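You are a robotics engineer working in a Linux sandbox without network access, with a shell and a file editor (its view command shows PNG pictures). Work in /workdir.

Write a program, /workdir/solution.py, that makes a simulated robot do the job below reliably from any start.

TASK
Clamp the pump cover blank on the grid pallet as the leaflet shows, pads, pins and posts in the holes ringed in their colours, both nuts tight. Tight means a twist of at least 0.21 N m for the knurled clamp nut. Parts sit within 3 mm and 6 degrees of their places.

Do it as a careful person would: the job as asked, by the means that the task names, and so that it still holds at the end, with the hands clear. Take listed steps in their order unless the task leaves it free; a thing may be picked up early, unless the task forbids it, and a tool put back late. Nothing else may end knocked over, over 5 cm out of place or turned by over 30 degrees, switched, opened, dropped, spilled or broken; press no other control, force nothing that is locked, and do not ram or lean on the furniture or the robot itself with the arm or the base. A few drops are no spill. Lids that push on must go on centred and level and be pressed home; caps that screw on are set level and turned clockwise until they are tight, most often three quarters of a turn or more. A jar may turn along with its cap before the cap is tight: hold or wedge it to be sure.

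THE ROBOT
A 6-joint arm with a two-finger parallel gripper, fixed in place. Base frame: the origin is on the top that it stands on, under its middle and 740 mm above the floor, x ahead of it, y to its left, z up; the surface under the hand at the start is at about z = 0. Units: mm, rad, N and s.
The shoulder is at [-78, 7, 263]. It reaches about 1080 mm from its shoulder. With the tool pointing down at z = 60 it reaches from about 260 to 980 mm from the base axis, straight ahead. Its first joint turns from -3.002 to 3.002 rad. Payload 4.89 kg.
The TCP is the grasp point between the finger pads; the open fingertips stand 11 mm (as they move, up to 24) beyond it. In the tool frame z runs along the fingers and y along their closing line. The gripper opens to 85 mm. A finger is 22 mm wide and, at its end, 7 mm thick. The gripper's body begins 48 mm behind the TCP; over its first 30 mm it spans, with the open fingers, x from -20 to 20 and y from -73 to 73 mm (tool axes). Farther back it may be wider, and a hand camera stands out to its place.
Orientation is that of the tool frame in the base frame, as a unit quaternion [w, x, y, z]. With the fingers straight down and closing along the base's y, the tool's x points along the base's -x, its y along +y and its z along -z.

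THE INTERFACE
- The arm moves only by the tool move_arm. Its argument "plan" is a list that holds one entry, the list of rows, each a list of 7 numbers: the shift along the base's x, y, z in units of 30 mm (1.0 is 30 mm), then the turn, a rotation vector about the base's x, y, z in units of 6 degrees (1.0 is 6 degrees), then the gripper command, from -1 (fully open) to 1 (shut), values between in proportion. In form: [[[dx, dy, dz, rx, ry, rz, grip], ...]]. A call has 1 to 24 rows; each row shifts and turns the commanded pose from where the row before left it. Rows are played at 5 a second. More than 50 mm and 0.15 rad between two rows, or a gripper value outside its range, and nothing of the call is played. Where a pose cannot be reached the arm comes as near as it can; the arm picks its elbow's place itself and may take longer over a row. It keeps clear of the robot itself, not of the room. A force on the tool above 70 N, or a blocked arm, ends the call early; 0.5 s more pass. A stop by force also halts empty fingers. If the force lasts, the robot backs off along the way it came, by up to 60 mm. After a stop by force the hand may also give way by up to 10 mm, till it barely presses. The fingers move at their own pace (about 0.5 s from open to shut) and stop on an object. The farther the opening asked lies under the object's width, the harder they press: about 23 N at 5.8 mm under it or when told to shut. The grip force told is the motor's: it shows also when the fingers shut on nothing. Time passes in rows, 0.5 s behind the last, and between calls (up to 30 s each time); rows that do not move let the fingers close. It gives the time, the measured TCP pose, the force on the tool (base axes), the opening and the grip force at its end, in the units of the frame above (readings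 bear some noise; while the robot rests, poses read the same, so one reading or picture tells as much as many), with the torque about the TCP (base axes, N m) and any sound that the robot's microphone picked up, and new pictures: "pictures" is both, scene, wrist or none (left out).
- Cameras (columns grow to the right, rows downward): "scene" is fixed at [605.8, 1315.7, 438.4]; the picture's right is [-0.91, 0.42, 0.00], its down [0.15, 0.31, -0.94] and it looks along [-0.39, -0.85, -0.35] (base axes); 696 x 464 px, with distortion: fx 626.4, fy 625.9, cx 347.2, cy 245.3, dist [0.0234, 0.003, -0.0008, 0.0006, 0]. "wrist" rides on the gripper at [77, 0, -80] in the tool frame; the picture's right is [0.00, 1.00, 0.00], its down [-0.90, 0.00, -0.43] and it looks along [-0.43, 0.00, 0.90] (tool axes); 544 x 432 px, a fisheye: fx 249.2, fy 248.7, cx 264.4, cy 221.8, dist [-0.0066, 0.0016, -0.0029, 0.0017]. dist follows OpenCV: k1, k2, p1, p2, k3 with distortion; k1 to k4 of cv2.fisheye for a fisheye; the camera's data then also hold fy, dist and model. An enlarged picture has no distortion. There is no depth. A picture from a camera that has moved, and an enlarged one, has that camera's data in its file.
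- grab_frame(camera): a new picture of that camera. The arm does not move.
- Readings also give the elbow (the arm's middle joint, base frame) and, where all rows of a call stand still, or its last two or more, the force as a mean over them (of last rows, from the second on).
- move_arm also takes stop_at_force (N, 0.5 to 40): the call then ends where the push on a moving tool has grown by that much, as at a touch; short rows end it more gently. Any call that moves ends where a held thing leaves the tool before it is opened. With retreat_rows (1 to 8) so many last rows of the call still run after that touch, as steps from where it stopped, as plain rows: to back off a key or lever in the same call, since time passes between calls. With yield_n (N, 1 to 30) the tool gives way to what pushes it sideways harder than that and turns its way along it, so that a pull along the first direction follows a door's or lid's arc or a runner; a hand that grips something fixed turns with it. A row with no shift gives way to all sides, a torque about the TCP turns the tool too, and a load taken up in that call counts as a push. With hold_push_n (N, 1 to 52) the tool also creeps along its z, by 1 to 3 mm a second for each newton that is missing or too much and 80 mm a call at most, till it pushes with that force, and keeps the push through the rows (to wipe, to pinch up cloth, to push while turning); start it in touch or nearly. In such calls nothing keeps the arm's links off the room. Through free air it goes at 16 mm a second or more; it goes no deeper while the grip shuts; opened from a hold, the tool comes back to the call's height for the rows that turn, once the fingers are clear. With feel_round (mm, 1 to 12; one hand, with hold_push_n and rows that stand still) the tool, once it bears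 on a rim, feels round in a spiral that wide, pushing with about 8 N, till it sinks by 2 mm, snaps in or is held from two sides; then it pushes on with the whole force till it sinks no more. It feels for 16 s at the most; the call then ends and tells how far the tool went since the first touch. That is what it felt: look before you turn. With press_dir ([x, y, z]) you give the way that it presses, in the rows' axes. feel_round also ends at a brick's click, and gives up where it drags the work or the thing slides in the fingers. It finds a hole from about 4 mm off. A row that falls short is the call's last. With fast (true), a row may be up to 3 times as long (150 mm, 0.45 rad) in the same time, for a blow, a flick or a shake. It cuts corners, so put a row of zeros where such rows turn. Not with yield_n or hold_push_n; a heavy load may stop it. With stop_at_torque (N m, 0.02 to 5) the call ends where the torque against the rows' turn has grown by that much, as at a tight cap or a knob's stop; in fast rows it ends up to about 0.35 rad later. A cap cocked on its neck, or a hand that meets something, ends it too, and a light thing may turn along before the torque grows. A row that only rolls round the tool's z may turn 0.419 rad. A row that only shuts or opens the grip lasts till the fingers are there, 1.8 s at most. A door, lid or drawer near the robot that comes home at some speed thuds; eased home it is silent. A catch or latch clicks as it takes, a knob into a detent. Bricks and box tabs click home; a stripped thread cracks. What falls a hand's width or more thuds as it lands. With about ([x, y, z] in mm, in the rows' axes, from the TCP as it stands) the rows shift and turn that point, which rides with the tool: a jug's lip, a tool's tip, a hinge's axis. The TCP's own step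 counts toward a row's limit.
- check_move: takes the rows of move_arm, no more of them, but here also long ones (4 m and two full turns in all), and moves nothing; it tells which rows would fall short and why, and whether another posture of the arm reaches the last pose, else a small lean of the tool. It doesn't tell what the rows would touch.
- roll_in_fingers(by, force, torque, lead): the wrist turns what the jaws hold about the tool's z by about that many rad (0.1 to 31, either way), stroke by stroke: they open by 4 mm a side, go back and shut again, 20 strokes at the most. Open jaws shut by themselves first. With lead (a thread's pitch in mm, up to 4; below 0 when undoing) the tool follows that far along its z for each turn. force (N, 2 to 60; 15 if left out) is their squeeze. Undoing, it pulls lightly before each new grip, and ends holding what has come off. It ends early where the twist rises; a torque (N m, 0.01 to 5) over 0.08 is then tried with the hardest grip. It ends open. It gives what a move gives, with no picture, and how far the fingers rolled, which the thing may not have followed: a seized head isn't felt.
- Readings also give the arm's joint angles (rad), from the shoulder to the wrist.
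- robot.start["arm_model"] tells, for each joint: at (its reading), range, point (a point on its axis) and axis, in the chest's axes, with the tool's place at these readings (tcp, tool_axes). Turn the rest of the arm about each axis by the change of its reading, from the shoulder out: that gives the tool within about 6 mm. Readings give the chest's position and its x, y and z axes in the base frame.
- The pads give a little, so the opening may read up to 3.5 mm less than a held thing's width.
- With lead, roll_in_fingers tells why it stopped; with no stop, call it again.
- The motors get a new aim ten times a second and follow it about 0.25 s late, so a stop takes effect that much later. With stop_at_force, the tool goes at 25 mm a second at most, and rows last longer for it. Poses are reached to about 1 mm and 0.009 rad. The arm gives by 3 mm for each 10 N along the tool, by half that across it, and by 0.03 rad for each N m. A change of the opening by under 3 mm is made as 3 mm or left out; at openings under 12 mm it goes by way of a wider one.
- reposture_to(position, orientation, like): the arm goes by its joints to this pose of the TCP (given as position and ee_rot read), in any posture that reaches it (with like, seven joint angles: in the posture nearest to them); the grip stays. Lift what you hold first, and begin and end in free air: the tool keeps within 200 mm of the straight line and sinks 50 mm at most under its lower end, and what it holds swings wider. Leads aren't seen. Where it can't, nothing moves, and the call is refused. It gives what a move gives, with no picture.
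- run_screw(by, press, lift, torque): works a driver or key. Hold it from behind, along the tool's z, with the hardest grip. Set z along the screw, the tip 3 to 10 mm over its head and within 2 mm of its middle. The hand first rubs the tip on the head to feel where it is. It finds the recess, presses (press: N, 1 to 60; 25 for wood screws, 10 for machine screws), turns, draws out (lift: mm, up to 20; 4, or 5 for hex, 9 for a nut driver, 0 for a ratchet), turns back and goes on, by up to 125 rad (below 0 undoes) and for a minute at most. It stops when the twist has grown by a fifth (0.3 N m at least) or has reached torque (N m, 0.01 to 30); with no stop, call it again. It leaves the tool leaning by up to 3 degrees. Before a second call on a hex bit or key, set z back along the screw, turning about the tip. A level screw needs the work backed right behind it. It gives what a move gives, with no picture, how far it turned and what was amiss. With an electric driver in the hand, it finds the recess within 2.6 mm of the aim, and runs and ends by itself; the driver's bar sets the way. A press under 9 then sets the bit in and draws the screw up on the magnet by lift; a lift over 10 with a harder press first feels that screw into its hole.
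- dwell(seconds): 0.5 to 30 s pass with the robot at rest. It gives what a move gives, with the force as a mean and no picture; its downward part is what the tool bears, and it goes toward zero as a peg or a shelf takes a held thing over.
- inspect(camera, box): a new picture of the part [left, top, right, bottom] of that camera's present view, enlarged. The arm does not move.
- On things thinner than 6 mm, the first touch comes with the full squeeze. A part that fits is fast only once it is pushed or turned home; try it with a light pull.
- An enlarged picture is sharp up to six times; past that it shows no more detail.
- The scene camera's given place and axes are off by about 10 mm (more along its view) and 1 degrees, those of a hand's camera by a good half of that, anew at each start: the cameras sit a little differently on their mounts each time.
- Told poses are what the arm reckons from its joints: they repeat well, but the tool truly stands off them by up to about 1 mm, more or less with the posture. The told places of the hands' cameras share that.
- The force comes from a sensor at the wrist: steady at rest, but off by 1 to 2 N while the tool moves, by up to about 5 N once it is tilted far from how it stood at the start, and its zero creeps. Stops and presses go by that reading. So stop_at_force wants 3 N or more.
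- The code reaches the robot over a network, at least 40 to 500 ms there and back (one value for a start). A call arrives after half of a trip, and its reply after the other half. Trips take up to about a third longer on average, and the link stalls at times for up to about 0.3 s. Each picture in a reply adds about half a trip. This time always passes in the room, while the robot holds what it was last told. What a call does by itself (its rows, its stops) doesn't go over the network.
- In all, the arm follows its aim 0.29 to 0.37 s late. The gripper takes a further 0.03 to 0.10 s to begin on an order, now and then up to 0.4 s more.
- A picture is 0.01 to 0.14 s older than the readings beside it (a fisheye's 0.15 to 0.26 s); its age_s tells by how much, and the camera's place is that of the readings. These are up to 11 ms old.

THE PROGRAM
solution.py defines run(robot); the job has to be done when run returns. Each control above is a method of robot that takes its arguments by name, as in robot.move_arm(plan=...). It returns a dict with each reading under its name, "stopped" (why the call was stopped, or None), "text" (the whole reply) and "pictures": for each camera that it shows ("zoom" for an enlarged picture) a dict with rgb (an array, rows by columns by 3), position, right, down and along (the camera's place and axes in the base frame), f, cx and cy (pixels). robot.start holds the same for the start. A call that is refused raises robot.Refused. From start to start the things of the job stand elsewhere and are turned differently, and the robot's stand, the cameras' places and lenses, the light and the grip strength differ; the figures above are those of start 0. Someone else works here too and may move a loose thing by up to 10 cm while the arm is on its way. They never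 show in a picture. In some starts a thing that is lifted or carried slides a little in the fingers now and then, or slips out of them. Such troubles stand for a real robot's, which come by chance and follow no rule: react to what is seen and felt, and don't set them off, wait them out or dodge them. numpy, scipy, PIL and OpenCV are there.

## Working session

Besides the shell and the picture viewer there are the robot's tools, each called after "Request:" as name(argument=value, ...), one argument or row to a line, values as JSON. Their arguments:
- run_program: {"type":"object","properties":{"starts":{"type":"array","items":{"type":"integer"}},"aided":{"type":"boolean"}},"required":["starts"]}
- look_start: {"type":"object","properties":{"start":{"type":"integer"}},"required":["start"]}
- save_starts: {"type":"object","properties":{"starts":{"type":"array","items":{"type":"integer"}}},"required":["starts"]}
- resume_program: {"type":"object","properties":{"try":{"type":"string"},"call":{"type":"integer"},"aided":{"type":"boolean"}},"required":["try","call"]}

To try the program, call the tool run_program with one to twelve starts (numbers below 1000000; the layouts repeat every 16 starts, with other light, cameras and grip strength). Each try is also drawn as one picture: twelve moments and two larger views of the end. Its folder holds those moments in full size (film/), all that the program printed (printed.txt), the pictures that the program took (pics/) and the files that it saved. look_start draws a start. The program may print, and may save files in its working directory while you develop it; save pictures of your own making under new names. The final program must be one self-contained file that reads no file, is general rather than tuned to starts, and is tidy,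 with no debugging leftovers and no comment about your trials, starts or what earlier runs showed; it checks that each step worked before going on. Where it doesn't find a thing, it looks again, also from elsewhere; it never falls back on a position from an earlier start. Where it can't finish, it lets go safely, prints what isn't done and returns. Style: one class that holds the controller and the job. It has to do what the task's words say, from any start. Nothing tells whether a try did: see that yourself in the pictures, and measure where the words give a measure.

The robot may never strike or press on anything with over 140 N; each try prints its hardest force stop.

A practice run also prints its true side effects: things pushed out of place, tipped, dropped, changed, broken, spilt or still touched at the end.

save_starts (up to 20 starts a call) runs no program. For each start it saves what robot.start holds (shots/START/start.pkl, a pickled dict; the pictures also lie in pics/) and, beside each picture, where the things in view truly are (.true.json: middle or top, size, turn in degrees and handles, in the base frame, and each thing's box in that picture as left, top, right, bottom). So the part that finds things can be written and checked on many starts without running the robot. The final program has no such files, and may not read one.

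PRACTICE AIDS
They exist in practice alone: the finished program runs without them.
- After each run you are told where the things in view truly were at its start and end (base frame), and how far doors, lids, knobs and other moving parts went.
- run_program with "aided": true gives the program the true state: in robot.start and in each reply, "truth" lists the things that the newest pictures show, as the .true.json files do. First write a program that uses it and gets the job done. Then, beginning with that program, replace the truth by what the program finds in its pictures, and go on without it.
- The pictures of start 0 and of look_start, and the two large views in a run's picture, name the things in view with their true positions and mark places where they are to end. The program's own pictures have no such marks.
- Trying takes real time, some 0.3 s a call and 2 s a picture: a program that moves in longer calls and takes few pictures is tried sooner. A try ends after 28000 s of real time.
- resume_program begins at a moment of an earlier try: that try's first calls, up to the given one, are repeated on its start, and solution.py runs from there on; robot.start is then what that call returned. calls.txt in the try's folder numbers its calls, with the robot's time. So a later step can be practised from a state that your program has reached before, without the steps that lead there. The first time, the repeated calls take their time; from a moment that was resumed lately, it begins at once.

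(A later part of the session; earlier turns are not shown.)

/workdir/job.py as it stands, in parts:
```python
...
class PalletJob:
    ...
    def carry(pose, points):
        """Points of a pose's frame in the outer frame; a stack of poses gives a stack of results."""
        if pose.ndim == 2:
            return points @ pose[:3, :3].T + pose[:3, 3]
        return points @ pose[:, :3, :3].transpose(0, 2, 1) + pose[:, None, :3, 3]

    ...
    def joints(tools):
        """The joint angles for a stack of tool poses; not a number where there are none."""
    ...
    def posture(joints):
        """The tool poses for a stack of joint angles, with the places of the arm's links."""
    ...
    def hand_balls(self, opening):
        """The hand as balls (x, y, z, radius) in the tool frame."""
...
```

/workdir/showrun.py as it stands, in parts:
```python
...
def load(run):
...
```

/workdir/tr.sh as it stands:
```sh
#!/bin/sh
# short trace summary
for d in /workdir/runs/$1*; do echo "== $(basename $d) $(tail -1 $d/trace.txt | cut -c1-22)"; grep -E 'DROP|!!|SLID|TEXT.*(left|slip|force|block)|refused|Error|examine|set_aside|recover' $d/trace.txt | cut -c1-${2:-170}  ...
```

```bash
cd /workdir && ./tr.sh 021 190 40
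```

```text
== 021_start16 [ 574   1118s 1040r] e
[  14     20s   22r]   refused way to [183.77 374.78 261.6 ]
[  15     20s   23r]   refused way to [183.77 374.78 261.6 ]
[  16     20s   23r]   refused way to [208.19 368.57 258.34]
[  17     20s   23r]   refused way to [208.19 368.57 258.34]
[  63     89s  102r]   refused way to [-52.24 232.88 326.94]
[  64     89s  102r]   refused way to [-52.24 232.88 326.94]
[  65     89s  103r]   refused way to [-65.91 246.46 325.94]
[  66     89s  103r]   refused way to [-65.91 246.46 325.94]
[  67     89s  103r]   refused way to [-84.17 241.34 325.94]
[  68     89s  103r]   refused way to [-84.17 241.34 325.94]
[  69     89s  104r]   refused way to [-42.74 260.25 323.22]
[  70     89s  104r]   refused way to [-42.74 260.25 323.22]
[  71     89s  104r]   refused way to [-71.   264.86 323.22]
[  72     89s  105r]   refused way to [-71.   264.86 323.22]
[  73     89s  105r]   refused way to [-29.4  273.68 319.52]
[  74     89s  105r]   refused way to [-29.4  273.68 319.52]
[  75     89s  105r]   refused way to [-11.08 278.46 315.82]
[  76     89s  106r]   refused way to [-11.08 278.46 315.82]
[  77     89s  106r]   refused way to [-97.78 254.73 323.22]
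[  78     89s  106r]   refused way to [-97.78 254.73 323.22]
[  79     89s  107r]   refused way to [  7.31 273.3  313.11]
[  80     89s  107r]   refused way to [  7.31 273.3  313.11]
[  81     89s  107r]   refused way to [-66.16 283.17 319.52]
[  82     89s  108r]   refused way to [-66.16 283.17 319.52]
[  83     89s  108r]   refused way to [-120.52  204.3   323.22]
[  84     89s  109r]   refused way to [-120.52  204.3   323.22]
[  85     89s  109r]   refused way to [-115.91  232.56  323.22]
[  86     89s  110r]   refused way to [-115.91  232.56  323.22]
[  87     89s  111r]   refused way to [ 20.84 259.58 312.13]
[  88     89s  111r]   refused way to [ 20.84 259.58 312.13]
[  89     89s  111r]   refused way to [-52.68 296.46 315.82]
[  90     89s  112r]   refused way to [-52.68 296.46 315.82]
[  91     89s  112r]   refused way to [-102.74  273.    319.52]
[  92     89s  113r]   refused way to [-102.74  273.    319.52]
[  93     89s  113r]   refused way to [-34.18 301.19 313.11]
[  94     89s  114r]   refused way to [-34.18 301.19 313.11]
[  95     89s  114r]   refused way to [-15.6  296.08 312.13]
[  96     89s  114r]   refused way to [-15.6  296.08 312.13]
[  97     89s  115r]   refused way to [-129.34  245.9   319.52]
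[  98     89s  115r]   refused way to [-129.34  245.9   319.52]
== 021_start20 [ 588   1216s 1058r] e
[  58     87s   94r]   examine pad 
[  72    109s  113r]   refused way to [187.03 259.66 325.73]
[  73    109s  114r]   refused way to [187.03 259.66 325.73]
[  74    109s  114r]   refused way to [205.7  254.64 325.73]
[  75    109s  115r]   refused way to [205.7  254.64 325.73]
[ 147    236s  198r]   DROP pin [466.19 169.39 140.5 ] [([610.0, 528.0, 24.0], 0), ([466.0, 170.0, 123.0], 0)]
[ 147    236s  198r]   !! lower_onto RuntimeError('a move ended early: out of reach')
[ 147    236s  198r] recover pin 
[ 148    237s  198r]   set_aside
[ 206    332s  258r]   DROP blank [332.6  209.7  150.62] [([322.0, 204.0, 126.0], 0)]
[ 206    332s  258r]   !! lower_onto RuntimeError('a move ended early: out of reach')
[ 206    332s  258r] recover blank 
[ 206    332s  258r]   set_aside
[ 281    451s  337r]   DROP arm [426.71  63.36 111.77] [([422.0, 53.0, 89.0], 3), ([174.0, -140.0, 8.0], 0)]
[ 281    451s  337r]   !! lower_onto RuntimeError('a move ended early: out of reach')
[ 281    451s  337r] recover arm 
[ 281    451s  337r]   set_aside
[ 302    480s  354r]   DROP arm [504.97 203.92 120.94] [([500.0, 198.0, 102.0], 0), ([174.0, -140.0, 8.0], 0)]
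[ 302    480s  354r]   !! lower_onto RuntimeError('a move ended early: out of reach')
[ 302    480s  354r] recover arm 
[ 302    480s  354r]   set_aside
[ 337    537s  388r]   set_aside
[ 341    548s  397r]     SLID [1.8 0.  7.1] [-0.02  0.83  0.02] err [ 0.25 -0.95 -1.22] tilt 1
[ 359    580s  419r]   SLID [-1.75  0.07  4.74] [0.   1.51 0.03] err [ 1.5   1.1  -3.05] tilt 3
[ 379    616s  452r]   DROP washer [490.87 242.13 126.64] [([370.0, 299.0, 5.0], 0), ([491.0, 242.0, 104.0], 0)]
[ 379    616s  452r]   !! lower_onto RuntimeError('a move ended early: out of reach')
[ 379    616s  452r] recover washer 
[ 380    618s  453r]   set_aside
[ 401    647s  473r]   DROP washer [529.86 189.32 113.51] [([370.0, 299.0, 5.0], 0), ([530.0, 190.0, 91.0], 0)]
[ 401    647s  473r]   !! lower_onto RuntimeError('a move ended early: out of reach')
[ 401    647s  473r] recover washer 
[ 401    647s  473r]   set_aside
[ 438    701s  506r]   TEXT [391.39 209.19 117.13] 0.0 ['stopped in row 8: the held thing left the tool; the commanded pose is now the measured one']
[ 438    701s  506r]   !! lower_onto RuntimeError('a move ended early: stopped in row 8: the held thing left the tool; the commanded pose is now the measured one')
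[ 438    701s  506r] recover washer 
[ 473    756s  539r]   DROP nut [467.96  34.02 112.1 ] [([289.0, -169.0, 7.0], 0), ([468.0, 35.0, 92.0], 1)]
[ 473    756s  539r]   !! lower_onto RuntimeError('a move ended early: out of reach')
[ 473    756s  539r] recover nut 
[ 473    756s  539r]   set_aside
[ 494    785s  556r]   DROP nut [494.07 216.72 123.44] [([289.0, -169.0, 7.0], 0), ([494.0, 217.0, 104.0], 2)]
== 021_start21 [ 598   1347s 1172r] e
[ 111    192s  167r]   TEXT [ 224.68 -469.34  135.43] 0.0 ['stopped in row 13: the held thing left the tool; the commanded pose is now the measured one']
[ 111    192s  167r]   !! lower_onto RuntimeError('a move ended early: stopped in row 13: the held thing left the tool; the commanded pose is now the measured one')
[ 111    192s  167r] recover pad 
[ 125    219s  191r]     examine pad 
[ 141    246s  210r]     examine pad 
[ 169    299s  245r]   SLID [-5.34 -0.19 12.84] [-0.01  1.53  0.  ] err [  0.03  -1.92 -13.28] tilt 180
[ 188    332s  264r]   DROP pin [ 303.87 -318.86  130.38] [([303.0, -318.0, 114.0], 1), ([58.0, -480.0, 24.0], 0)]
[ 188    332s  264r]   !! lower_onto RuntimeError('a move ended early: out of reach')
[ 188    332s  264r] recover pin 
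[ 188    332s  264r]   set_aside
[ 246    438s  339r]   DROP blank [ 174.88 -500.84  139.02] [([174.0, -501.0, 117.0], 0)]
[ 246    438s  339r]   !! lower_onto RuntimeError('a move ended early: out of reach')
[ 246    438s  339r] recover blank 
[ 247    440s  340r]   set_aside
[ 275    499s  399r]   SLID [-0.95 -0.15  3.39] [ 0.01 -0.7  -0.01] err [ 0.89 -0.64 -1.07] tilt 0
[ 320    594s  484r]   TEXT [ 179.21 -609.31  106.99] 0.0 ['stopped in row 5: the held thing left the tool; the commanded pose is now the measured one']
[ 320    594s  484r]   !! lower_onto RuntimeError('a move ended early: stopped in row 5: the held thing left the tool; the commanded pose is now the measured one')
[ 320    594s  484r] recover post 
[ 321    596s  485r]   examine_seat post 
[ 346    632s  508r]   DROP arm [ 223.91 -601.82  134.87] [([88.0, -808.0, 8.0], 0), ([222.0, -610.0, 115.0], 1)]
[ 346    632s  508r]   !! lower_onto RuntimeError('a move ended early: out of reach')
[ 346    632s  508r] recover arm 
[ 346    632s  508r]   set_aside
[ 365    662s  526r]   TEXT [ 107.49 -553.53  118.89] 0.0 ['stopped in row 8: the held thing left the tool; the commanded pose is now the measured one']
[ 367    664s  527r]   DROP arm [ 107.59 -553.33  118.89] [([88.0, -808.0, 8.0], 0), ([57.0, -581.0, 8.0], 180)]
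[ 367    664s  527r]   !! lower_onto RuntimeError('a move ended early: out of reach')
[ 367    664s  527r] recover arm 
[ 420    761s  590r]   DROP washer [ 174.86 -430.24  126.45] [([164.0, -893.0, 5.0], 0), ([175.0, -430.0, 104.0], 0)]
[ 420    761s  590r]   !! lower_onto RuntimeError('a move ended early: out of reach')
[ 420    761s  590r] recover washer 
[ 421    762s  591r]   set_aside
[ 424    765s  594r]     SLID [-0.89 -0.23  4.56] [-0.   -2.37 -0.  ] err [ 0.58 -2.16 -1.55] tilt 0
[ 442    795s  614r]   DROP washer [ 174.66 -430.04  126.96] [([164.0, -893.0, 5.0], 0), ([174.0, -430.0, 105.0], 1)]
[ 442    795s  614r]   !! lower_onto RuntimeError('a move ended early: out of reach')
[ 442    795s  614r] recover washer 
[ 443    796s  615r]   set_aside
[ 500    891s  679r]   DROP nut [ 229.49 -505.03  124.11] [([229.0, -504.0, 105.0], 2), ([383.0, -839.0, 7.0], 0)]
[ 500    891s  679r]   !! lower_onto RuntimeError('a move ended early: out of reach')
[ 500    891s  679r] recover nut 
[ 500    891s  679r]   set_aside
== 021_start24 [1136   2357s 1903r] e
[  58    104s   99r]   examine pad 
[ 144    261s  209r]   DROP pin [428.94 162.38 130.2 ] [([668.0, 175.0, 24.0], 0), ([429.0, 162.0, 114.0], 0)]
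[ 144    261s  209r]   !! lower_onto RuntimeError('a move ended early: out of reach')
[ 144    261s  209r] recover pin 
[ 144    261s  209r]   set_aside
[ 201    355s  265r]   DROP blank [354.95  -3.39 135.24] [([346.0, -2.0, 111.0], 1)]
[ 201    355s  265r]   !! lower_onto RuntimeError('a move ended early: out of reach')
[ 201    355s  265r] recover blank 
[ 201    355s  265r]   set_aside
[ 258    450s  328r]   TEXT [367.71  50.11  86.46] 0.0 ['stopped in row 6: the held thing left the tool; the commanded pose is now the measured one']
[ 258    450s  328r]   !! lower_onto RuntimeError('a move ended early: stopped in row 6: the held thing left the tool; the commanded pose is now the measured one')
[ 258    450s  328r] recover post 
[ 259    452s  330r]   examine_seat post 
[ 274    469s  345r]     examine post 
[ 286    488s  359r]     examine post 
[ 303    517s  383r]     refused way to [190.8  255.32 325.73]
[ 304    517s  383r]     refused way to [190.8  255.32 325.73]
[ 305    517s  384r]     refused way to [177.33 269.1  325.73]
[ 306    517s  384r]     refused way to [177.33 269.1  325.73]
[ 307    517s  384r]     refused way to [158.77 274.28 325.73]
[ 308    517s  384r]     refused way to [158.77 274.28 325.73]
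[ 334    580s  436r]     examine post 
[ 346    598s  452r]     examine post 
[ 379    668s  507r]   !! pick RuntimeError('there is no post that the fingers can get at')
[ 379    668s  507r] recover post 
[ 382    674s  512r]     examine post 
[ 391    686s  522r]     examine post 
[ 438    796s  604r]     examine post 
[ 450    815s  621r]     examine post 
[ 478    872s  667r]   !! pick RuntimeError('there is no post that the fingers can get at')
[ 478    872s  667r] recover post 
[ 481    879s  672r]     examine post 
[ 490    891s  683r]     examine post 
[ 517    949s  727r]     TEXT [ 712.86 -171.47  346.34] 25.9 ['stops so far: 1', 'stopped in row 17: the arm was blocked; the commanded pose is now the measured one']
[ 533    994s  756r]     examine post 
[ 545   1014s  772r]     examine post 
[ 573   1072s  816r]   !! pick RuntimeError('there is no post that the fingers can get at')
[ 573   1072s  816r] recover post 
[ 576   1078s  821r]     examine post 
[ 585   1090s  830r]     examine post 
== 021_start25 [ 565   1283s 1047r] e
[ 110    216s  159r]   !! pick RuntimeError('the fingers did not get the pad')
[ 110    216s  159r] recover pad 
[ 114    222s  165r]     examine pad 
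[ 155    298s  209r]   DROP pin [457.37  64.15 141.28] [([528.0, 74.0, 24.0], 0), ([457.0, 64.0, 125.0], 1)]
[ 155    298s  209r]   !! lower_onto RuntimeError('a move ended early: out of reach')
[ 155    298s  209r] recover pin 
[ 155    298s  209r]   set_aside
[ 196    368s  253r]   TEXT [357.64  88.19  43.32] 15.6 ['stops so far: 1, the hardest at 70 N', 'stopped in row 5: the force on the tool passed its limit at 70 N (the readings are from afte
[ 213    395s  269r]   DROP blank [313.72 -89.6  134.23] [([308.0, -83.0, 110.0], 1)]
[ 213    395s  269r]   !! lower_onto RuntimeError('a move ended early: out of reach')
[ 213    395s  269r] recover blank 
[ 213    395s  269r]   set_aside
[ 290    531s  351r]   DROP arm [474.37 125.57 134.45] [([470.0, 119.0, 115.0], 1), ([171.0, -240.0, 8.0], 0)]
[ 290    531s  351r]   !! lower_onto RuntimeError('a move ended early: out of reach')
[ 290    531s  351r] recover arm 
[ 290    531s  351r]   set_aside
[ 311    563s  372r]   DROP arm [456.98 274.02 124.82] [([456.0, 265.0, 105.0], 0), ([171.0, -240.0, 8.0], 0)]
[ 311    563s  372r]   !! lower_onto RuntimeError('a move ended early: out of reach')
[ 311    563s  372r] recover arm 
[ 311    563s  372r]   set_aside
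[ 346    624s  412r]   set_aside
[ 389    716s  479r]   DROP washer [416.62 -55.32 107.63] [([417.0, -55.0, 86.0], 0), ([559.0, -2.0, 5.0], 0)]
[ 389    716s  479r]   !! lower_onto RuntimeError('a move ended early: out of reach')
[ 389    716s  479r] recover washer 
[ 389    716s  479r]   set_aside
[ 410    746s  497r]   DROP washer [472.39  65.96 115.12] [([472.0, 66.0, 93.0], 1), ([559.0, -2.0, 5.0], 0)]
[ 410    746s  497r]   !! lower_onto RuntimeError('a move ended early: out of reach')
[ 410    746s  497r] recover washer 
[ 410    746s  497r]   set_aside
[ 467    837s  555r]   DROP nut [456.98 112.74 124.04] [([238.0, -239.0, 7.0], 0), ([456.0, 113.0, 105.0], 2)]
[ 467    837s  555r]   !! lower_onto RuntimeError('a move ended early: out of reach')
[ 467    837s  555r] recover nut 
[ 467    837s  555r]   set_aside
[ 488    868s  573r]   DROP nut [470.38 121.87 123.03] [([238.0, -239.0, 7.0], 0), ([469.0, 122.0, 103.0], 1)]
[ 488    868s  573r]   !! lower_onto RuntimeError('a move ended early: out of reach')
[ 488    868s  573r] recover nut 
[ 488    868s  573r]   set_aside
== 021_start31 [ 579   1233s 1058r] e
[  61     96s   97r]   examine pin 
[  96    155s  136r]   !! pick RuntimeError('the fingers did not get the pad')
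[  96    155s  136r] recover pad 
[ 100    161s  141r]     examine pad 
[ 161    268s  203r]   DROP pin [431.19 205.87 200.49] [([484.0, 506.0, 24.0], 0), ([431.0, 206.0, 184.0], 0)]
[ 161    268s  203r]   !! lower_onto RuntimeError('a move ended early: out of reach')
[ 161    268s  203r] recover pin 
[ 162    270s  204r]   set_aside
[ 193    317s  233r]   !! look_again RuntimeError('the pin is no longer where it was')
[ 193    317s  233r] recover pin 
[ 227    377s  270r]   DROP blank [417.68 236.38 141.15] [([407.0, 230.0, 117.0], 0)]
[ 227    377s  270r]   !! lower_onto RuntimeError('a move ended early: out of reach')
[ 227    377s  270r] recover blank 
[ 228    378s  271r]   set_aside
[ 304    503s  346r]   DROP arm [458.66 183.26 120.17] [([454.0, 176.0, 101.0], 0), ([282.0, -32.0, 8.0], 0)]
[ 304    503s  346r]   !! lower_onto RuntimeError('a move ended early: out of reach')
[ 304    503s  346r] recover arm 
[ 304    503s  346r]   set_aside
[ 325    532s  364r]   DROP arm [521.35 223.29 109.53] [([516.0, 216.0, 89.0], 0), ([282.0, -32.0, 8.0], 0)]
[ 325    532s  364r]   !! lower_onto RuntimeError('a move ended early: out of reach')
[ 325    532s  364r] recover arm 
[ 325    532s  364r]   set_aside
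[ 383    628s  427r]   DROP washer [456.26 279.49 126.25] [([456.0, 279.0, 104.0], 0), ([442.0, 80.0, 5.0], 0)]
[ 383    628s  427r]   !! lower_onto RuntimeError('a move ended early: out of reach')
[ 383    628s  427r] recover washer 
[ 384    629s  428r]   set_aside
[ 405    661s  447r]   DROP washer [456.46 279.69 126.85] [([456.0, 280.0, 106.0], 0), ([442.0, 80.0, 5.0], 0)]
[ 405    661s  447r]   !! lower_onto RuntimeError('a move ended early: out of reach')
[ 405    661s  447r] recover washer 
[ 406    662s  448r]   set_aside
[ 463    749s  504r]   DROP nut [301.28 249.75 107.71] [([264.0, -196.0, 7.0], 0), ([301.0, 250.0, 87.0], 2)]
[ 463    749s  504r]   !! lower_onto RuntimeError('a move ended early: out of reach')
[ 463    749s  504r] recover nut 
[ 463    749s  504r]   set_aside
[ 484    778s  523r]   DROP nut [434.16 286.79 122.25] [([264.0, -196.0, 7.0], 0), ([434.0, 287.0, 102.0], 0)]
[ 484    778s  523r]   !! lower_onto RuntimeError('a move ended early: out of reach')
[ 484    778s  523r] recover nut 
[ 484    778s  523r]   set_aside
[ 525    987s  756r]   set_aside
```

```bash
cd /workdir && awk '/^\[ *(10[0-9]|1[1-8][0-9]) /' runs/021_start21/trace.txt | cut -c1-190; echo; awk '/^\[ *(18[0-9]|19[0-9]|20[0-3]) /' runs/021_start25/trace.txt | cut -c1-330
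```

```text
[ 100    171s  155r]   fit pad pic26 m=0.94 moved [ 0.22 -0.08  0.23] [ 0.03 -0.08 -0.  ] err [ 0.33 -0.52  0.65] tilt 0
[ 100    171s  155r] mount pad 
[ 105    180s  160r]   fit pad pic27 m=0.88 moved [0.29 0.18 0.12] [ 0. -0. -0.] err [-0.64 -0.01  0.55] tilt 0
[ 107    185s  162r]   touch False left [0. 0. 0.] F [-0.4, -0.6, 0.4] w 31.6 
[ 108    187s  163r]   shut w 20.0 lean 0.0 at [ 297.65 -251.15   39.73]
[ 111    192s  167r]   TEXT [ 224.68 -469.34  135.43] 0.0 ['stopped in row 13: the held thing left the tool; the commanded pose is now the measured one']
[ 111    192s  167r]   !! lower_onto RuntimeError('a move ended early: stopped in row 13: the held thing left the tool; the commanded pose is now the measured one')
[ 111    192s  167r] recover pad 
[ 112    194s  167r]   search  
[ 125    219s  191r]     examine pad 
[ 141    246s  210r]     examine pad 
[ 157    277s  232r]     add pad [ 210.22 -440.28   34.43] err [1.22 4.72 0.43] tilt 180
[ 157    277s  232r] mount pad 
[ 162    287s  237r]   fit pad pic42 m=0.23 moved [-1.32 -0.56 -0.02] [-0. -0.  0.] err [-0.1   4.16  0.42] tilt 180
[ 162    287s  237r]   fit pad pic42 m=0.30 moved [-1.63 -0.08  0.01] [-0.  0.  0.] err [-0.41  0.64  0.45] tilt 180
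[ 162    287s  237r]   fit pad pic42 m=0.19 moved [-0.08 -0.62 -0.  ] [0. 0. 0.] err [1.14 8.1  0.43] tilt 180
[ 162    287s  237r]   fit pad pic42 m=0.52 moved [ 1.23 -0.94 -0.01] [-0.   -0.01 -0.  ] err [-1.56  3.78  0.43] tilt 180
[ 162    287s  237r]   fit pad pic42 m=0.39 moved [ 0.53  1.87 -0.04] [-0. -0.  0.] err [-2.25  2.59  0.4 ] tilt 180
[ 162    287s  237r]   fit pad pic42 m=0.30 moved [-0.96  1.12  0.02] [ 0. -0.  0.] err [-3.75  9.84  0.45] tilt 180
[ 162    287s  237r]   fit pad pic42 m=0.20 moved [-0.93  0.23 -0.01] [ 0. -0. -0.] err [4.29 4.96 0.42] tilt 180
[ 162    287s  237r]   fit pad pic42 m=0.25 moved [-0.61  0.43 -0.01] [-0. -0. -0.] err [4.61 1.15 0.43] tilt 180
[ 162    287s  237r]   fit pad pic42 m=0.18 moved [0.13 0.8  0.  ] [-0.  0. -0.] err [5.34 9.52 0.44] tilt 180
[ 164    293s  239r]   touch False left [0. 0. 0.] F [-0.3, -0.6, 0.6] w 32.1 
[ 165    295s  241r]   shut w 20.0 lean 0.0 at [ 207.97 -440.92   57.3 ]
[ 169    299s  245r]   SLID [-5.34 -0.19 12.84] [-0.01  1.53  0.  ] err [  0.03  -1.92 -13.28] tilt 180
[ 169    299s  245r]   fit pallet pic43 m=0.83 moved [ 0.03 -0.01  0.  ] [ 0.   -0.   -0.01] err [ 0.15 -0.49  0.22] tilt 0
[ 171    305s  249r]   touch True left [0.61 0.41 4.59] F [-0.7, -0.8, 1.0] w 20.0 
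[ 175    310s  251r]   fit pad pic44 m=0.73 moved [-0.29  0.76  0.  ] [ 0.02  0.07 -0.  ] err [ -0.15  -1.72 -11.58] tilt 180
[ 175    310s  251r] mount pin 
[ 180    319s  257r]   fit pin pic45 m=0.87 moved [ 0.96 -0.42  0.04] [0.01 0.   0.  ] err [ 0.01 -0.97 -0.21] tilt 0
[ 182    324s  258r]   touch False left [0. 0. 0.] F [-0.4, -1.0, 0.4] w 27.5 
[ 183    326s  259r]   shut w 15.9 lean 0.0 at [ 316.45 -175.87   40.54]
[ 188    332s  264r]   DROP pin [ 303.87 -318.86  130.38] [([303.0, -318.0, 114.0], 1), ([58.0, -480.0, 24.0], 0)]
[ 188    332s  264r]   !! lower_onto RuntimeError('a move ended early: out of reach')
[ 188    332s  264r] recover pin 
[ 188    332s  264r]   set_aside

[ 181    338s  233r]   fit pin pic38 m=0.90 moved [-0.37  0.05  0.16] [-0.02  0.1   0.  ] err [0.72 0.66 0.02] tilt 0
[ 181    338s  233r] mount pin 
[ 186    344s  237r]   fit pin pic39 m=0.87 moved [-0.32  0.53  0.07] [-0.    0.01  0.  ] err [ 0.2   1.15 -0.19] tilt 0
[ 188    350s  238r]   touch False left [0. 0. 0.] F [-0.9, -0.1, 0.5] w 28.3 
[ 189    352s  240r]   shut w 15.6 lean 0.0 at [528.1   75.43  40.57]
[ 193    358s  244r]   grip [0. 0. 0.] [0. 0. 0.] err [1.41 0.09 0.06] tilt 1
[ 193    358s  244r]   fit pallet pic40 m=0.82 moved [-0.02  0.09  0.01] [-0.   -0.    0.01] err [1.11 1.52 0.37] tilt 0
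[ 195    363s  247r]   touch True left [-0.4  -1.25 16.  ] F [-1.2, -0.4, -0.4] w 15.6 e
[ 196    368s  253r]   TEXT [357.64  88.19  43.32] 15.6 ['stops so far: 1, the hardest at 70 N', 'stopped in row 5: the force on the tool passed its limit at 70 N (the readings are from after the stop); the commanded pose is now the measured one']
[ 196    368s  253r]   feel [  0.3    0.1  -12.95] stopped in row 5: the force on the tool passed its limit at 70 N (the readings are from after the stop); the commanded pose is now the measured one
[ 200    373s  257r]   fit pin pic41 m=0.83 moved [-0.16 -0.3   0.18] [0.05 0.07 0.  ] err [0.63 1.05 0.05] tilt 0
[ 200    373s  257r] mount blank 
```

```bash
cd /workdir && awk '{n=substr($0,2,4)+0; if (n>=245 && n<=900) print}' runs/021_start24/trace.txt | grep -v 'refused way' | cut -c1-200 | head -90
```

```text
[ 245    429s  316r]   fit post pic47 m=0.85 moved [-0.33  0.15  0.06] [-0.09  0.05 -0.  ] err [-0.96  0.44 -0.07] tilt 0
[ 245    429s  316r] mount post 
[ 250    436s  319r]   fit post pic48 m=0.86 moved [-0.29  0.25  0.03] [-0.  0.  0.] err [-0.49  0.82 -0.23] tilt 0
[ 252    442s  321r]   touch False left [0. 0. 0.] F [0.5, 0.0, 1.0] w 30.4 
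[ 253    444s  323r]   shut w 17.6 lean 0.0 at [548.99   9.6   47.37]
[ 257    448s  327r]   grip [0. 0. 0.] [0. 0. 0.] err [-0.44 -0.24 -0.62] tilt 0
[ 257    448s  327r]   fit pallet pic49 m=0.81 moved [ 0.16 -0.1   0.01] [-0.    0.   -0.04] err [-0.78 -0.06  0.38] tilt 0
[ 258    450s  328r]   TEXT [367.71  50.11  86.46] 0.0 ['stopped in row 6: the held thing left the tool; the commanded pose is now the measured one']
[ 258    450s  328r]   !! lower_onto RuntimeError('a move ended early: stopped in row 6: the held thing left the tool; the commanded pose is now the measured one')
[ 258    450s  328r] recover post 
[ 259    452s  330r]   examine_seat post 
[ 262    456s  333r]     fit pallet pic50 m=0.80 moved [-0.1   0.21 -0.  ] [-0.  0. -0.] err [-0.87  0.15  0.37] tilt 0
[ 271    465s  339r]     fit post pic53 m=0.28 moved [ 0.34 -0.23 -0.7 ] [-0.52 -0.19  0.  ] err [ 1.29 -4.24 -7.83] tilt 12
[ 271    465s  340r]     fit post pic53 m=0.28 moved [ 0.62 -0.15  1.18] [-0.57 -0.35 -0.  ] err [ 1.5  -4.14 -1.95] tilt 12
[ 271    465s  340r]     fit post pic53 m=0.28 moved [0.3  0.19 0.44] [-0.17  0.23  0.  ] err [ 1.44 -3.98  1.31] tilt 12
[ 271    465s  340r]     fit post pic53 m=0.27 moved [0.74 0.27 0.31] [ 0.03 -0.64  0.  ] err [ 1.48 -3.99  5.18] tilt 12
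[ 271    465s  340r]   search  
[ 274    469s  345r]     examine post 
[ 286    488s  359r]     examine post 
[ 334    580s  436r]     examine post 
[ 346    598s  452r]     examine post 
[ 379    668s  507r] mount post 
[ 379    668s  507r]   !! pick RuntimeError('there is no post that the fingers can get at')
[ 379    668s  507r] recover post 
[ 379    668s  507r]   search  
[ 382    674s  512r]     examine post 
[ 391    686s  522r]     examine post 
[ 438    796s  604r]     examine post 
[ 450    815s  621r]     examine post 
[ 478    872s  667r] mount post 
[ 478    872s  667r]   !! pick RuntimeError('there is no post that the fingers can get at')
[ 478    872s  667r] recover post 
[ 478    872s  667r]   search  
[ 481    879s  672r]     examine post 
[ 490    891s  683r]     examine post 
[ 517    949s  727r]     TEXT [ 712.86 -171.47  346.34] 25.9 ['stops so far: 1', 'stopped in row 17: the arm was blocked; the commanded pose is now the measured one']
[ 533    994s  756r]     examine post 
[ 545   1014s  772r]     examine post 
[ 573   1072s  816r] mount post 
[ 573   1072s  816r]   !! pick RuntimeError('there is no post that the fingers can get at')
[ 573   1072s  816r] recover post 
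[ 573   1072s  816r]   search  
[ 576   1078s  821r]     examine post 
[ 585   1090s  830r]     examine post 
[ 612   1147s  871r]     TEXT [ 722.46 -160.57  346.24] 25.9 ['stops so far: 2', 'stopped in row 16: the arm was blocked; the commanded pose is now the measured one']
[ 614   1149s  872r]     TEXT [ 722.66 -158.87  351.54] 25.9 ['stops so far: 3', 'stopped in row 3: the arm was blocked; the commanded pose is now the measured one']
[ 616   1150s  872r]     TEXT [ 717.26 -166.17  352.64] 25.9 ['stops so far: 4', 'stopped in row 4: the arm was blocked; the commanded pose is now the measured one']
[ 627   1176s  892r]     examine post 
[ 639   1195s  907r]     examine post 
[ 672   1266s  963r] mount post 
[ 672   1266s  963r]   !! pick RuntimeError('there is no post that the fingers can get at')
[ 672   1266s  963r] recover post 
[ 672   1266s  963r]   search  
[ 675   1272s  969r]     examine post 
[ 684   1284s  979r]     examine post 
[ 750   1398s 1070r]     examine post 
[ 786   1483s 1133r] mount post 
[ 786   1483s 1133r]   !! pick RuntimeError('there is no post that the fingers can get at')
[ 786   1483s 1133r] recover post 
[ 786   1483s 1133r]   search  
[ 790   1494s 1141r]     examine post 
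[ 799   1506s 1151r]       add post [365.05  53.97  38.45] err [-0.95 -0.03 -0.55] tilt 12
[ 799   1506s 1151r] mount post 
[ 804   1516s 1156r]   fit post pic208 m=0.86 moved [ 0.09 -0.11  0.2 ] [-0.11 -0.06  0.  ] err [-0.89 -0.09 -0.36] tilt 12
[ 806   1521s 1158r]   touch False left [0. 0. 0.] F [0.2, 1.2, 0.5] w 30.1 
[ 807   1523s 1160r]   shut w 18.0 lean 12.0 at [364.79  58.3   60.27]
[ 811   1527s 1165r]   grip [0. 0. 0.] [0. 0. 0.] err [-0.49  0.87  0.95] tilt 0
[ 811   1527s 1165r]   fit pallet pic209 m=0.81 moved [ 0.04 -0.07  0.  ] [ 0.  0. -0.] err [-0.83  0.07  0.38] tilt 0
[ 813   1533s 1169r]   touch True left [1.13 0.53 5.94] F [1.3, 0.5, -0.3] w 18.0 
[ 817   1538s 1172r]   fit post pic210 m=0.79 moved [ 0.08 -0.21  0.26] [ 0.01 -0.04 -0.  ] err [-0.87  0.47  0.14] tilt 0
[ 817   1538s 1172r] mount arm 
[ 822   1548s 1178r]   fit arm pic211 m=0.77 moved [ 0.07  0.41 -0.18] [ 0.    0.   -0.29] err [-0.41  0.66 -0.2 ] tilt 0
[ 822   1548s 1178r]   fit arm pic211 m=0.32 moved [ 0.27  0.35 -0.06] [0.   0.   0.17] err [-0.22  0.6  -0.08] tilt 0
[ 824   1554s 1180r]   touch False left [0. 0. 0.] F [0.6, 0.5, 0.8] w 34.4 
[ 825   1556s 1181r]   shut w 22.0 lean 0.0 at [420.19 -85.25  27.04]
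[ 830   1563s 1187r]   DROP arm [500.44 183.87 127.07] [([495.0, 178.0, 108.0], 1), ([196.0, -173.0, 8.0], 0)]
[ 830   1563s 1187r]   !! lower_onto RuntimeError('a move ended early: out of reach')
[ 830   1563s 1187r] recover arm 
[ 831   1564s 1187r]   set_aside
[ 834   1568s 1191r]     grip [0. 0. 0.] [0. 0. 0.] err [-0.99 -0.27 -0.69] tilt 0
[ 836   1572s 1195r]     touch True left [0.13 0.33 9.4 ] F [0.6, 0.6, -1.1] w 22.0 e
[ 839   1577s 1197r]   search  
[ 839   1577s 1197r] mount arm 
[ 844   1583s 1201r]   fit arm pic213 m=0.81 moved [-0.06  0.8  -0.1 ] [-0.    0.    0.26] err [-0.48 -0.03 -0.1 ] tilt 0
[ 844   1583s 1201r]   fit arm pic213 m=0.36 moved [ 0.02  0.94 -0.02] [-0.    0.    0.16] err [-0.4   0.11 -0.02] tilt 0
[ 846   1589s 1203r]   touch False left [0. 0. 0.] F [0.6, 0.6, 0.3] w 34.4 
[ 847   1591s 1204r]   shut w 22.0 lean 0.0 at [480.71 350.73  27.04]
[ 852   1597s 1209r]   DROP arm [502.97 203.97 178.36] [([498.0, 198.0, 159.0], 0), ([196.0, -173.0, 8.0], 0)]
[ 852   1597s 1209r]   !! lower_onto RuntimeError('a move ended early: out of reach')
[ 852   1597s 1209r] recover arm 
```

```bash
cd /workdir && ls runs/021_start24 runs/021_start24/film | head -40; grep -n '' runs/021_start25/calls.txt | sed -n '194,199p' | cut -c1-300; cat dev.py; cat showlog.py; python3 showrun.py 021_start21 "[39,40,41,42,43,44]" pad
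```

```text
runs/021_start24:
calls.txt
film
film.png
log.pkl
pics
printed.txt
solution.py
trace.txt

runs/021_start24/film:
00_0s.png
01_78s.png
02_144s.png
03_275s.png
04_517s.png
05_717s.png
06_994s.png
07_1228s.png
08_1597s.png
09_1901s.png
10_2111s.png
11_2357s.png
194:194 360.9 s move_arm
195:195 362.8 s move_arm
196:196 367.6 s move_arm
197:197 370.1 s move_arm
198:198 371.6 s move_arm
199:199 373.0 s move_arm
"""dev helpers: offline robot stub, truth, recording"""
import pickle,numpy as np,cv2,json,os,time
from types import SimpleNamespace as Record
import job
from job import UP
NAMES={'rest pad':'pad','locating pin':'pin','heel post':'post','pump cover blank':'blank','clamp arm':'arm','thick washer':'washer','knurled clamp nut':'nut','grid pallet':'pallet','pallet leaflet':'leaflet'}
LAY=pickle.load(open('/workdir/layouts.pkl','rb'))
P=job.PalletJob.pose
def thing(t):
    k=NAMES.get(t['name'],'holder'); a=np.radians(t['yaw']); c=np.array(t['centre'],float)
    if k=='leaflet': T=P([c[0],c[1],0],a*UP)@P(turn=np.pi/2*UP)@P(turn=(np.pi/2,0,0))
    elif k=='pallet': T=P([c[0],c[1],0],a*UP)@P((0,3,0))
    elif k=='arm': T=P([c[0],c[1],0],(a+np.pi)*UP)
    else: T=P([c[0],c[1],0],a*UP)
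    return Record(kind=k,pose=T,views=[],seat=None,truth=t)
def truth(layout):
    out=[]
    for t in LAY[layout].values():
        x=thing(t)
        if not any(o.kind==x.kind and np.linalg.norm(o.pose[:3,3]-x.pose[:3,3])<15 for o in out): out.append(x)
    if not any(o.kind=='holder' for o in out):
        out.append(Record(kind='holder',pose=[o for o in out if o.kind=='pallet'][0].pose@P((-260,25,0)),views=[],seat=None,truth={}))
    return out
class Stub:
    def __init__(s,n=0): s.start=pickle.load(open(f'/workdir/shots/{n}/start.pkl','rb'))
    def check_move(s,plan): return {'text':'every row is in reach'}
def startno():
    return int(os.path.basename(os.getcwd()).split('start')[1].split('_')[0])
class Spy:
    """wraps the robot and records pictures with truth"""
    def __init__(s,robot):
        s.r=robot; s.start=robot.start; s.Refused=robot.Refused; s.truth=robot.start.get('truth'); s.calls=0
    def __getattr__(s,name):
        f=getattr(s.r,name)
        def call(**k):
            out=f(**k); s.calls+=1
            if out.get('truth') is not None: s.truth=out['truth']
            return out
        return call
import sys; from dev import *
def load(run):
    n=int(run.split('start')[1].split('_')[0].strip('/')); log=pickle.load(open(f'/workdir/runs/{run}/log.pkl','rb'))
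    j=job.PalletJob(Stub(0)); V=[]
    for e in log:
        j.tool=e['tool']; j.reading=dict(width=e['opening']); v=j.make_view(e['pic']); v.tag=e['tag']; v.truth=e.get('truth'); v.entry=e; V.append(v)
    return j,V,n
def draw(j,v,things,col=(0,255,0),im=None):
    im=v.lens['rgb'][...,::-1].copy() if im is None else im
    for t in things:
        p=j.contour(t.kind,t.pose,v.camera[:3,3])[0]
        for q in j.project(v,p):
            if abs(q).max()<2000: cv2.circle(im,(int(q[0]*16),int(q[1]*16)),12,col,-1,cv2.LINE_AA,4)
    return im
def sheet(ims,cols=4,size=400,name='/workdir/t.png'):
    ims=[cv2.resize(np.pad(i,((0,max(i.shape[:2])-i.shape[0]),(0,max(i.shape[:2])-i.shape[1]),(0,0))),(size,size),interpolation=cv2.INTER_AREA) for i in ims]
    ims+=[ims[0]*0]*(-len(ims)%cols); cv2.imwrite(name,np.vstack([np.hstack(ims[i:i+cols]) for i in range(0,len(ims),cols)]))
if __name__=='__main__':
    j,V,n=load(sys.argv[1]); idx=eval(sys.argv[2]) if len(sys.argv)>2 else range(len(V))
    sheet([draw(j,V[i],[t for t in j.things+truth(n%16) if t.kind in('stand','leaflet')]) for i in idx])
```

View /workdir/t.png

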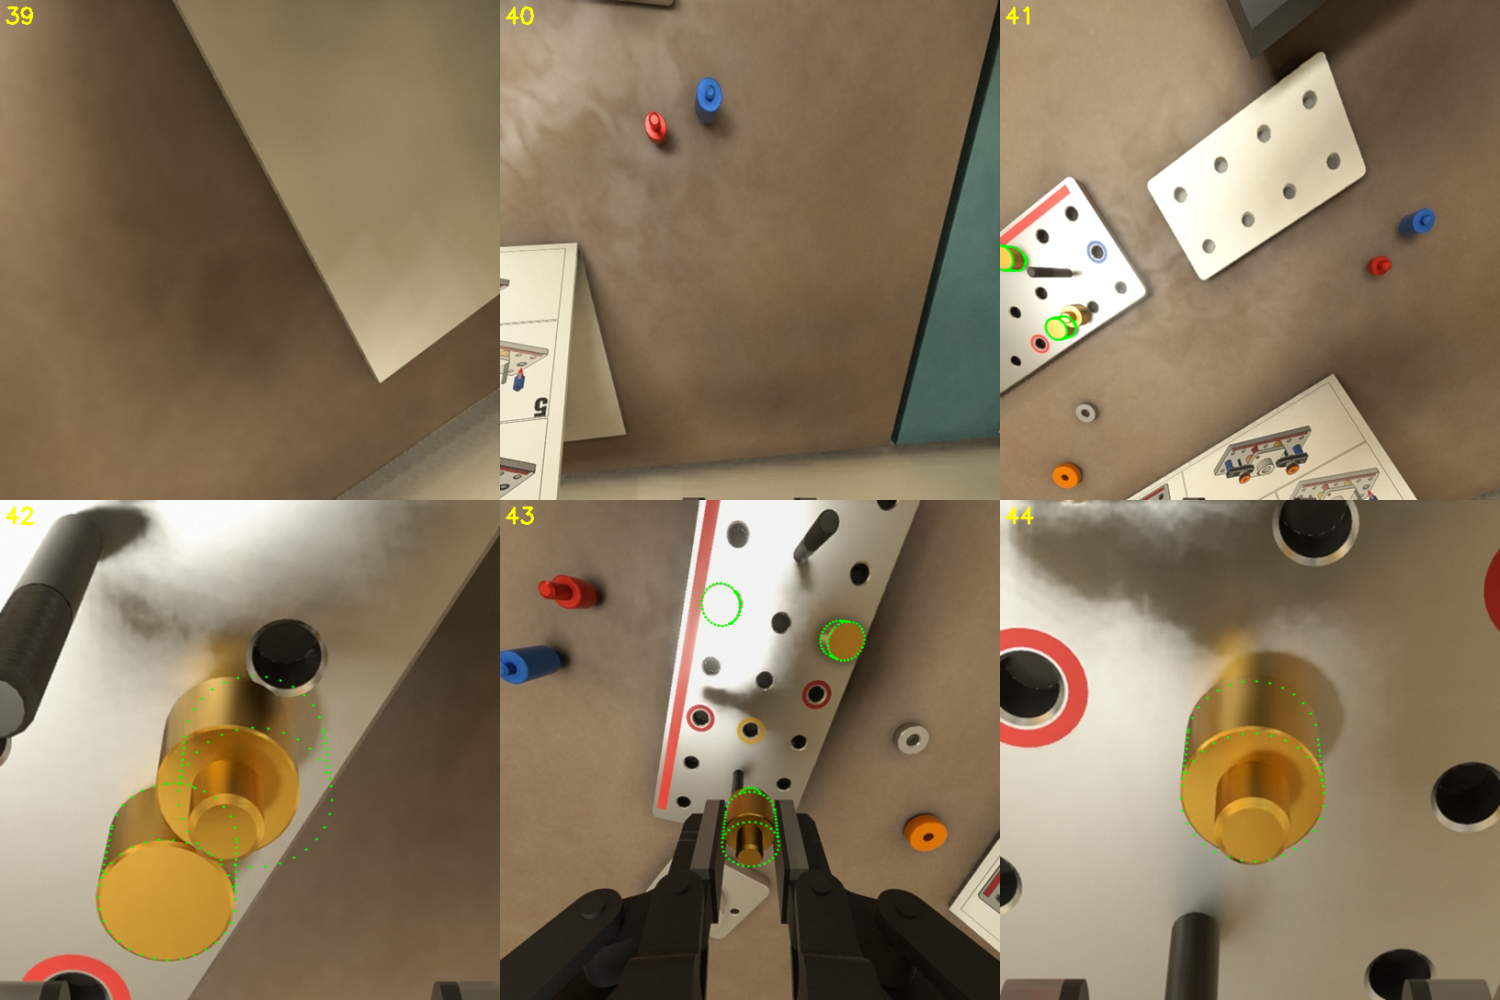

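```bash
cd /workdir && cat runs/021_start24/printed.txt | cut -c1-200 | sort | uniq -c | sort -rn | head -20; cat > t_b.py <<'E'
from showrun import *
np.set_printoptions(precision=2,suppress=True,linewidth=200)
j,at,log=load('021_start24')
for i,e in enumerate(log):
    if 505<e['tag']<525 or 605<e['tag']<622: print(i,e['tag'],e['tool'][:3,3],e['tool'][:3,2],j.joints(e['tool'][None])[0])
for k,p,_,_ in log[100]['things']:
    if k in('leaflet','pallet'): print(k,p)
print([t for t in LAY[8].values() if 'leaflet' in t['name']])
print(log[100]['truth'][:2])
E
python3 t_b.py
```

```text
      5 Setback with the post: there is no post that the fingers can get at.
      2 Setback with the washer: a move ended early: out of reach.
      2 Setback with the nut: a move ended early: out of reach.
      2 Setback with the arm: a move ended early: out of reach.
      2 Cannot look at [ -39. -131.]: no free way leads there.
      2 Cannot look at [  17. -131.]: no free way leads there.
      1 The blank is clamped and both nuts are tight.
      1 Setback with the post: a move ended early: stopped in row 6: the held thing left the tool; the commanded pose is now the measured one.
      1 Setback with the pin: a move ended early: out of reach.
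      1 Setback with the nut: the fingers did not get the nut.
      1 Setback with the blank: a move ended early: out of reach.
      1 Cannot look at [385. 463.]: a move ended early: stopped in row 3: the arm was blocked; the commanded pose is now the measured one.
      1 Cannot look at [-124.  -46.]: no free way leads there.
      1 Cannot look at [ 272. -385.]: a move ended early: stopped in row 4: the arm was blocked; the commanded pose is now the measured one.
      1 Cannot look at [  74. -187.]: a move ended early: stopped in row 17: the arm was blocked; the commanded pose is now the measured one.
      1 Cannot look at [  74. -187.]: a move ended early: stopped in row 16: the arm was blocked; the commanded pose is now the measured one.
125 506 [ 309.52 -158.46  325.88] [ 0.  0. -1.] [-1.04 -0.56  2.27  1.71  1.57 -1.04]
126 509 [288.24 180.6  319.5 ] [-0.17  0.09 -0.98] [ 0.09 -0.5   2.23  1.57  1.46 -0.97]
127 512 [582.59 586.17 324.52] [-0. -0. -1.] [ 0.67  0.73  0.88  1.6   1.57 -0.9 ]
128 515 [827.39 184.12 327.3 ] [ 0.  0. -1.] [ 0.06  0.74  0.86  1.59  1.57 -0.99]
129 521 [384.35 501.54 325.49] [-0.01 -0.   -1.  ] [ 0.77  0.25  1.59  1.84  1.57 -0.8 ]
156 607 [583.06 586.46 325.26] [-0.    0.01 -1.  ] [ 0.67  0.73  0.88  1.61  1.57 -0.91]
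157 610 [827.75 184.37 325.5 ] [-0. -0. -1.] [ 0.07  0.74  0.85  1.59  1.57 -0.98]
158 619 [ 478.41 -215.19  325.88] [-0.  0. -1.] [-0.76 -0.05  1.93  1.87  1.57 -0.76]
pallet [[ -0.71   0.71   0.   441.25]
 [ -0.71  -0.71   0.   124.03]
 [  0.     0.     1.     0.12]
 [  0.     0.     0.     1.  ]]
leaflet [[  0.7   -0.    -0.71 650.57]
 [ -0.71  -0.    -0.7  -81.47]
 [ -0.     1.    -0.    -0.  ]
 [  0.     0.     0.     1.  ]]
[{'name': 'pallet leaflet', 'centre': [646.0, -80.0, 133.0], 'size': [420.0, 193.0, 265.0], 'yaw': -135.0, 'tilt': 0, 'foot_top_z': [0.0, 265.0], 'box': [28, 97, 406, 403]}]
[{'name': 'rest pad', 'centre': [491.0, 124.0, 22.0], 'size': [20.0, 20.0, 32.0], 'yaw': -27.0, 'tilt': 0, 'foot_top_z': [6.0, 38.0]}, {'name': 'rest pad', 'centre': [417.0, 99.0, 22.0], 'size': [20.0, 20.0, 32.0], 'yaw': -116.0, 'tilt': 0, 'foot_top_z': [6.0, 38.0]}]
```

View /workdir/runs/021_start24/film/06_994s.png

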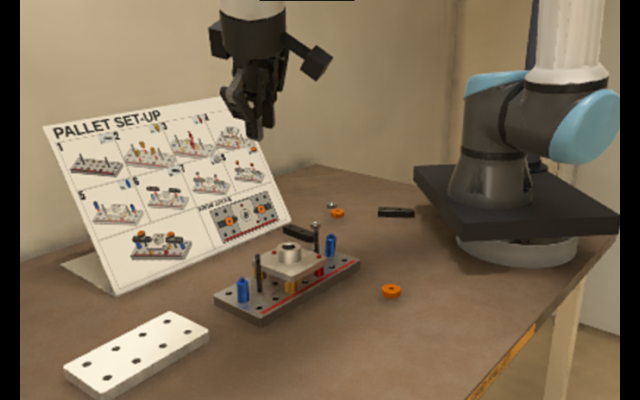

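```bash
cd /workdir && cat > t_b.py <<'E'
from showrun import *
np.set_printoptions(precision=2,suppress=True,linewidth=200)
j,at,log=load('021_start24'); at(128)
L=[t for t in j.things if t.kind=='leaflet'][0]
a,b=j.joints(log[128]['tool'][None])[0],j.joints(log[125]['tool'][None])[0]
for s in np.linspace(0,1,11):
    q=a+(b-a)*s; p=j.posture(q[None]); inv=np.linalg.inv(L.pose)
    balls=j.hand_balls(26); c=j.carry(inv@p.tools[0],balls[:,:3])
    l=j.carry(inv,p.links[0])
    print(round(s,1),p.tools[0,:3,3],'hand back',(c[:,0]+balls[:,3]).max().round(),'links back',(l[:,0]+60).max().round(), l[l[:,0].argmax()])
import glob
ims=[]
for n in range(16):
    d=pickle.load(open(f'shots/{n}/start.pkl','rb')); im=d['pictures']['scene']['rgb'][...,::-1].copy(); cv2.putText(im,str(n),(5,35),0,1.2,(0,255,255),2); ims.append(cv2.resize(im,(464,309)))
cv2.imwrite('t.png',np.vstack([np.hstack(ims[i:i+4]) for i in range(0,16,4)]))
E
python3 t_b.py
```

```text
0.0 [827.39 184.12 327.3 ] hand back -15.0 links back 32.0 [ -28.4   569.48 -148.1 ]
0.1 [799.85 100.53 356.82] hand back 20.0 links back 53.0 [ -6.69 599.   -66.78]
0.2 [759.69  25.86 380.49] hand back 45.0 links back 61.0 [   0.88  622.79 -152.  ]
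0.3 [709.45 -37.96 397.85] hand back 55.0 links back 71.0 [ 10.77 640.14 -71.37]
0.4 [651.95 -89.66 408.51] hand back 51.0 links back 67.0 [  6.94 650.81   5.86]
0.5 [ 590.15 -128.64  412.23] hand back 35.0 links back 51.0 [ -8.94 654.52  77.19]
0.6 [ 526.99 -155.04  408.86] hand back 9.0 links back 25.0 [-34.73 651.16 140.63]
0.7 [ 465.2  -169.62  398.38] hand back -25.0 links back -8.0 [-67.95 640.68 194.77]
0.8 [ 407.16 -173.77  380.9 ] hand back -61.0 links back -46.0 [-105.94  623.2   238.88]
0.9 [ 354.82 -169.31  356.62] hand back -98.0 links back -86.0 [-146.02  598.92  272.88]
1.0 [ 309.52 -158.46  325.88] hand back -134.0 links back -126.0 [-185.68  568.18  297.37]
```

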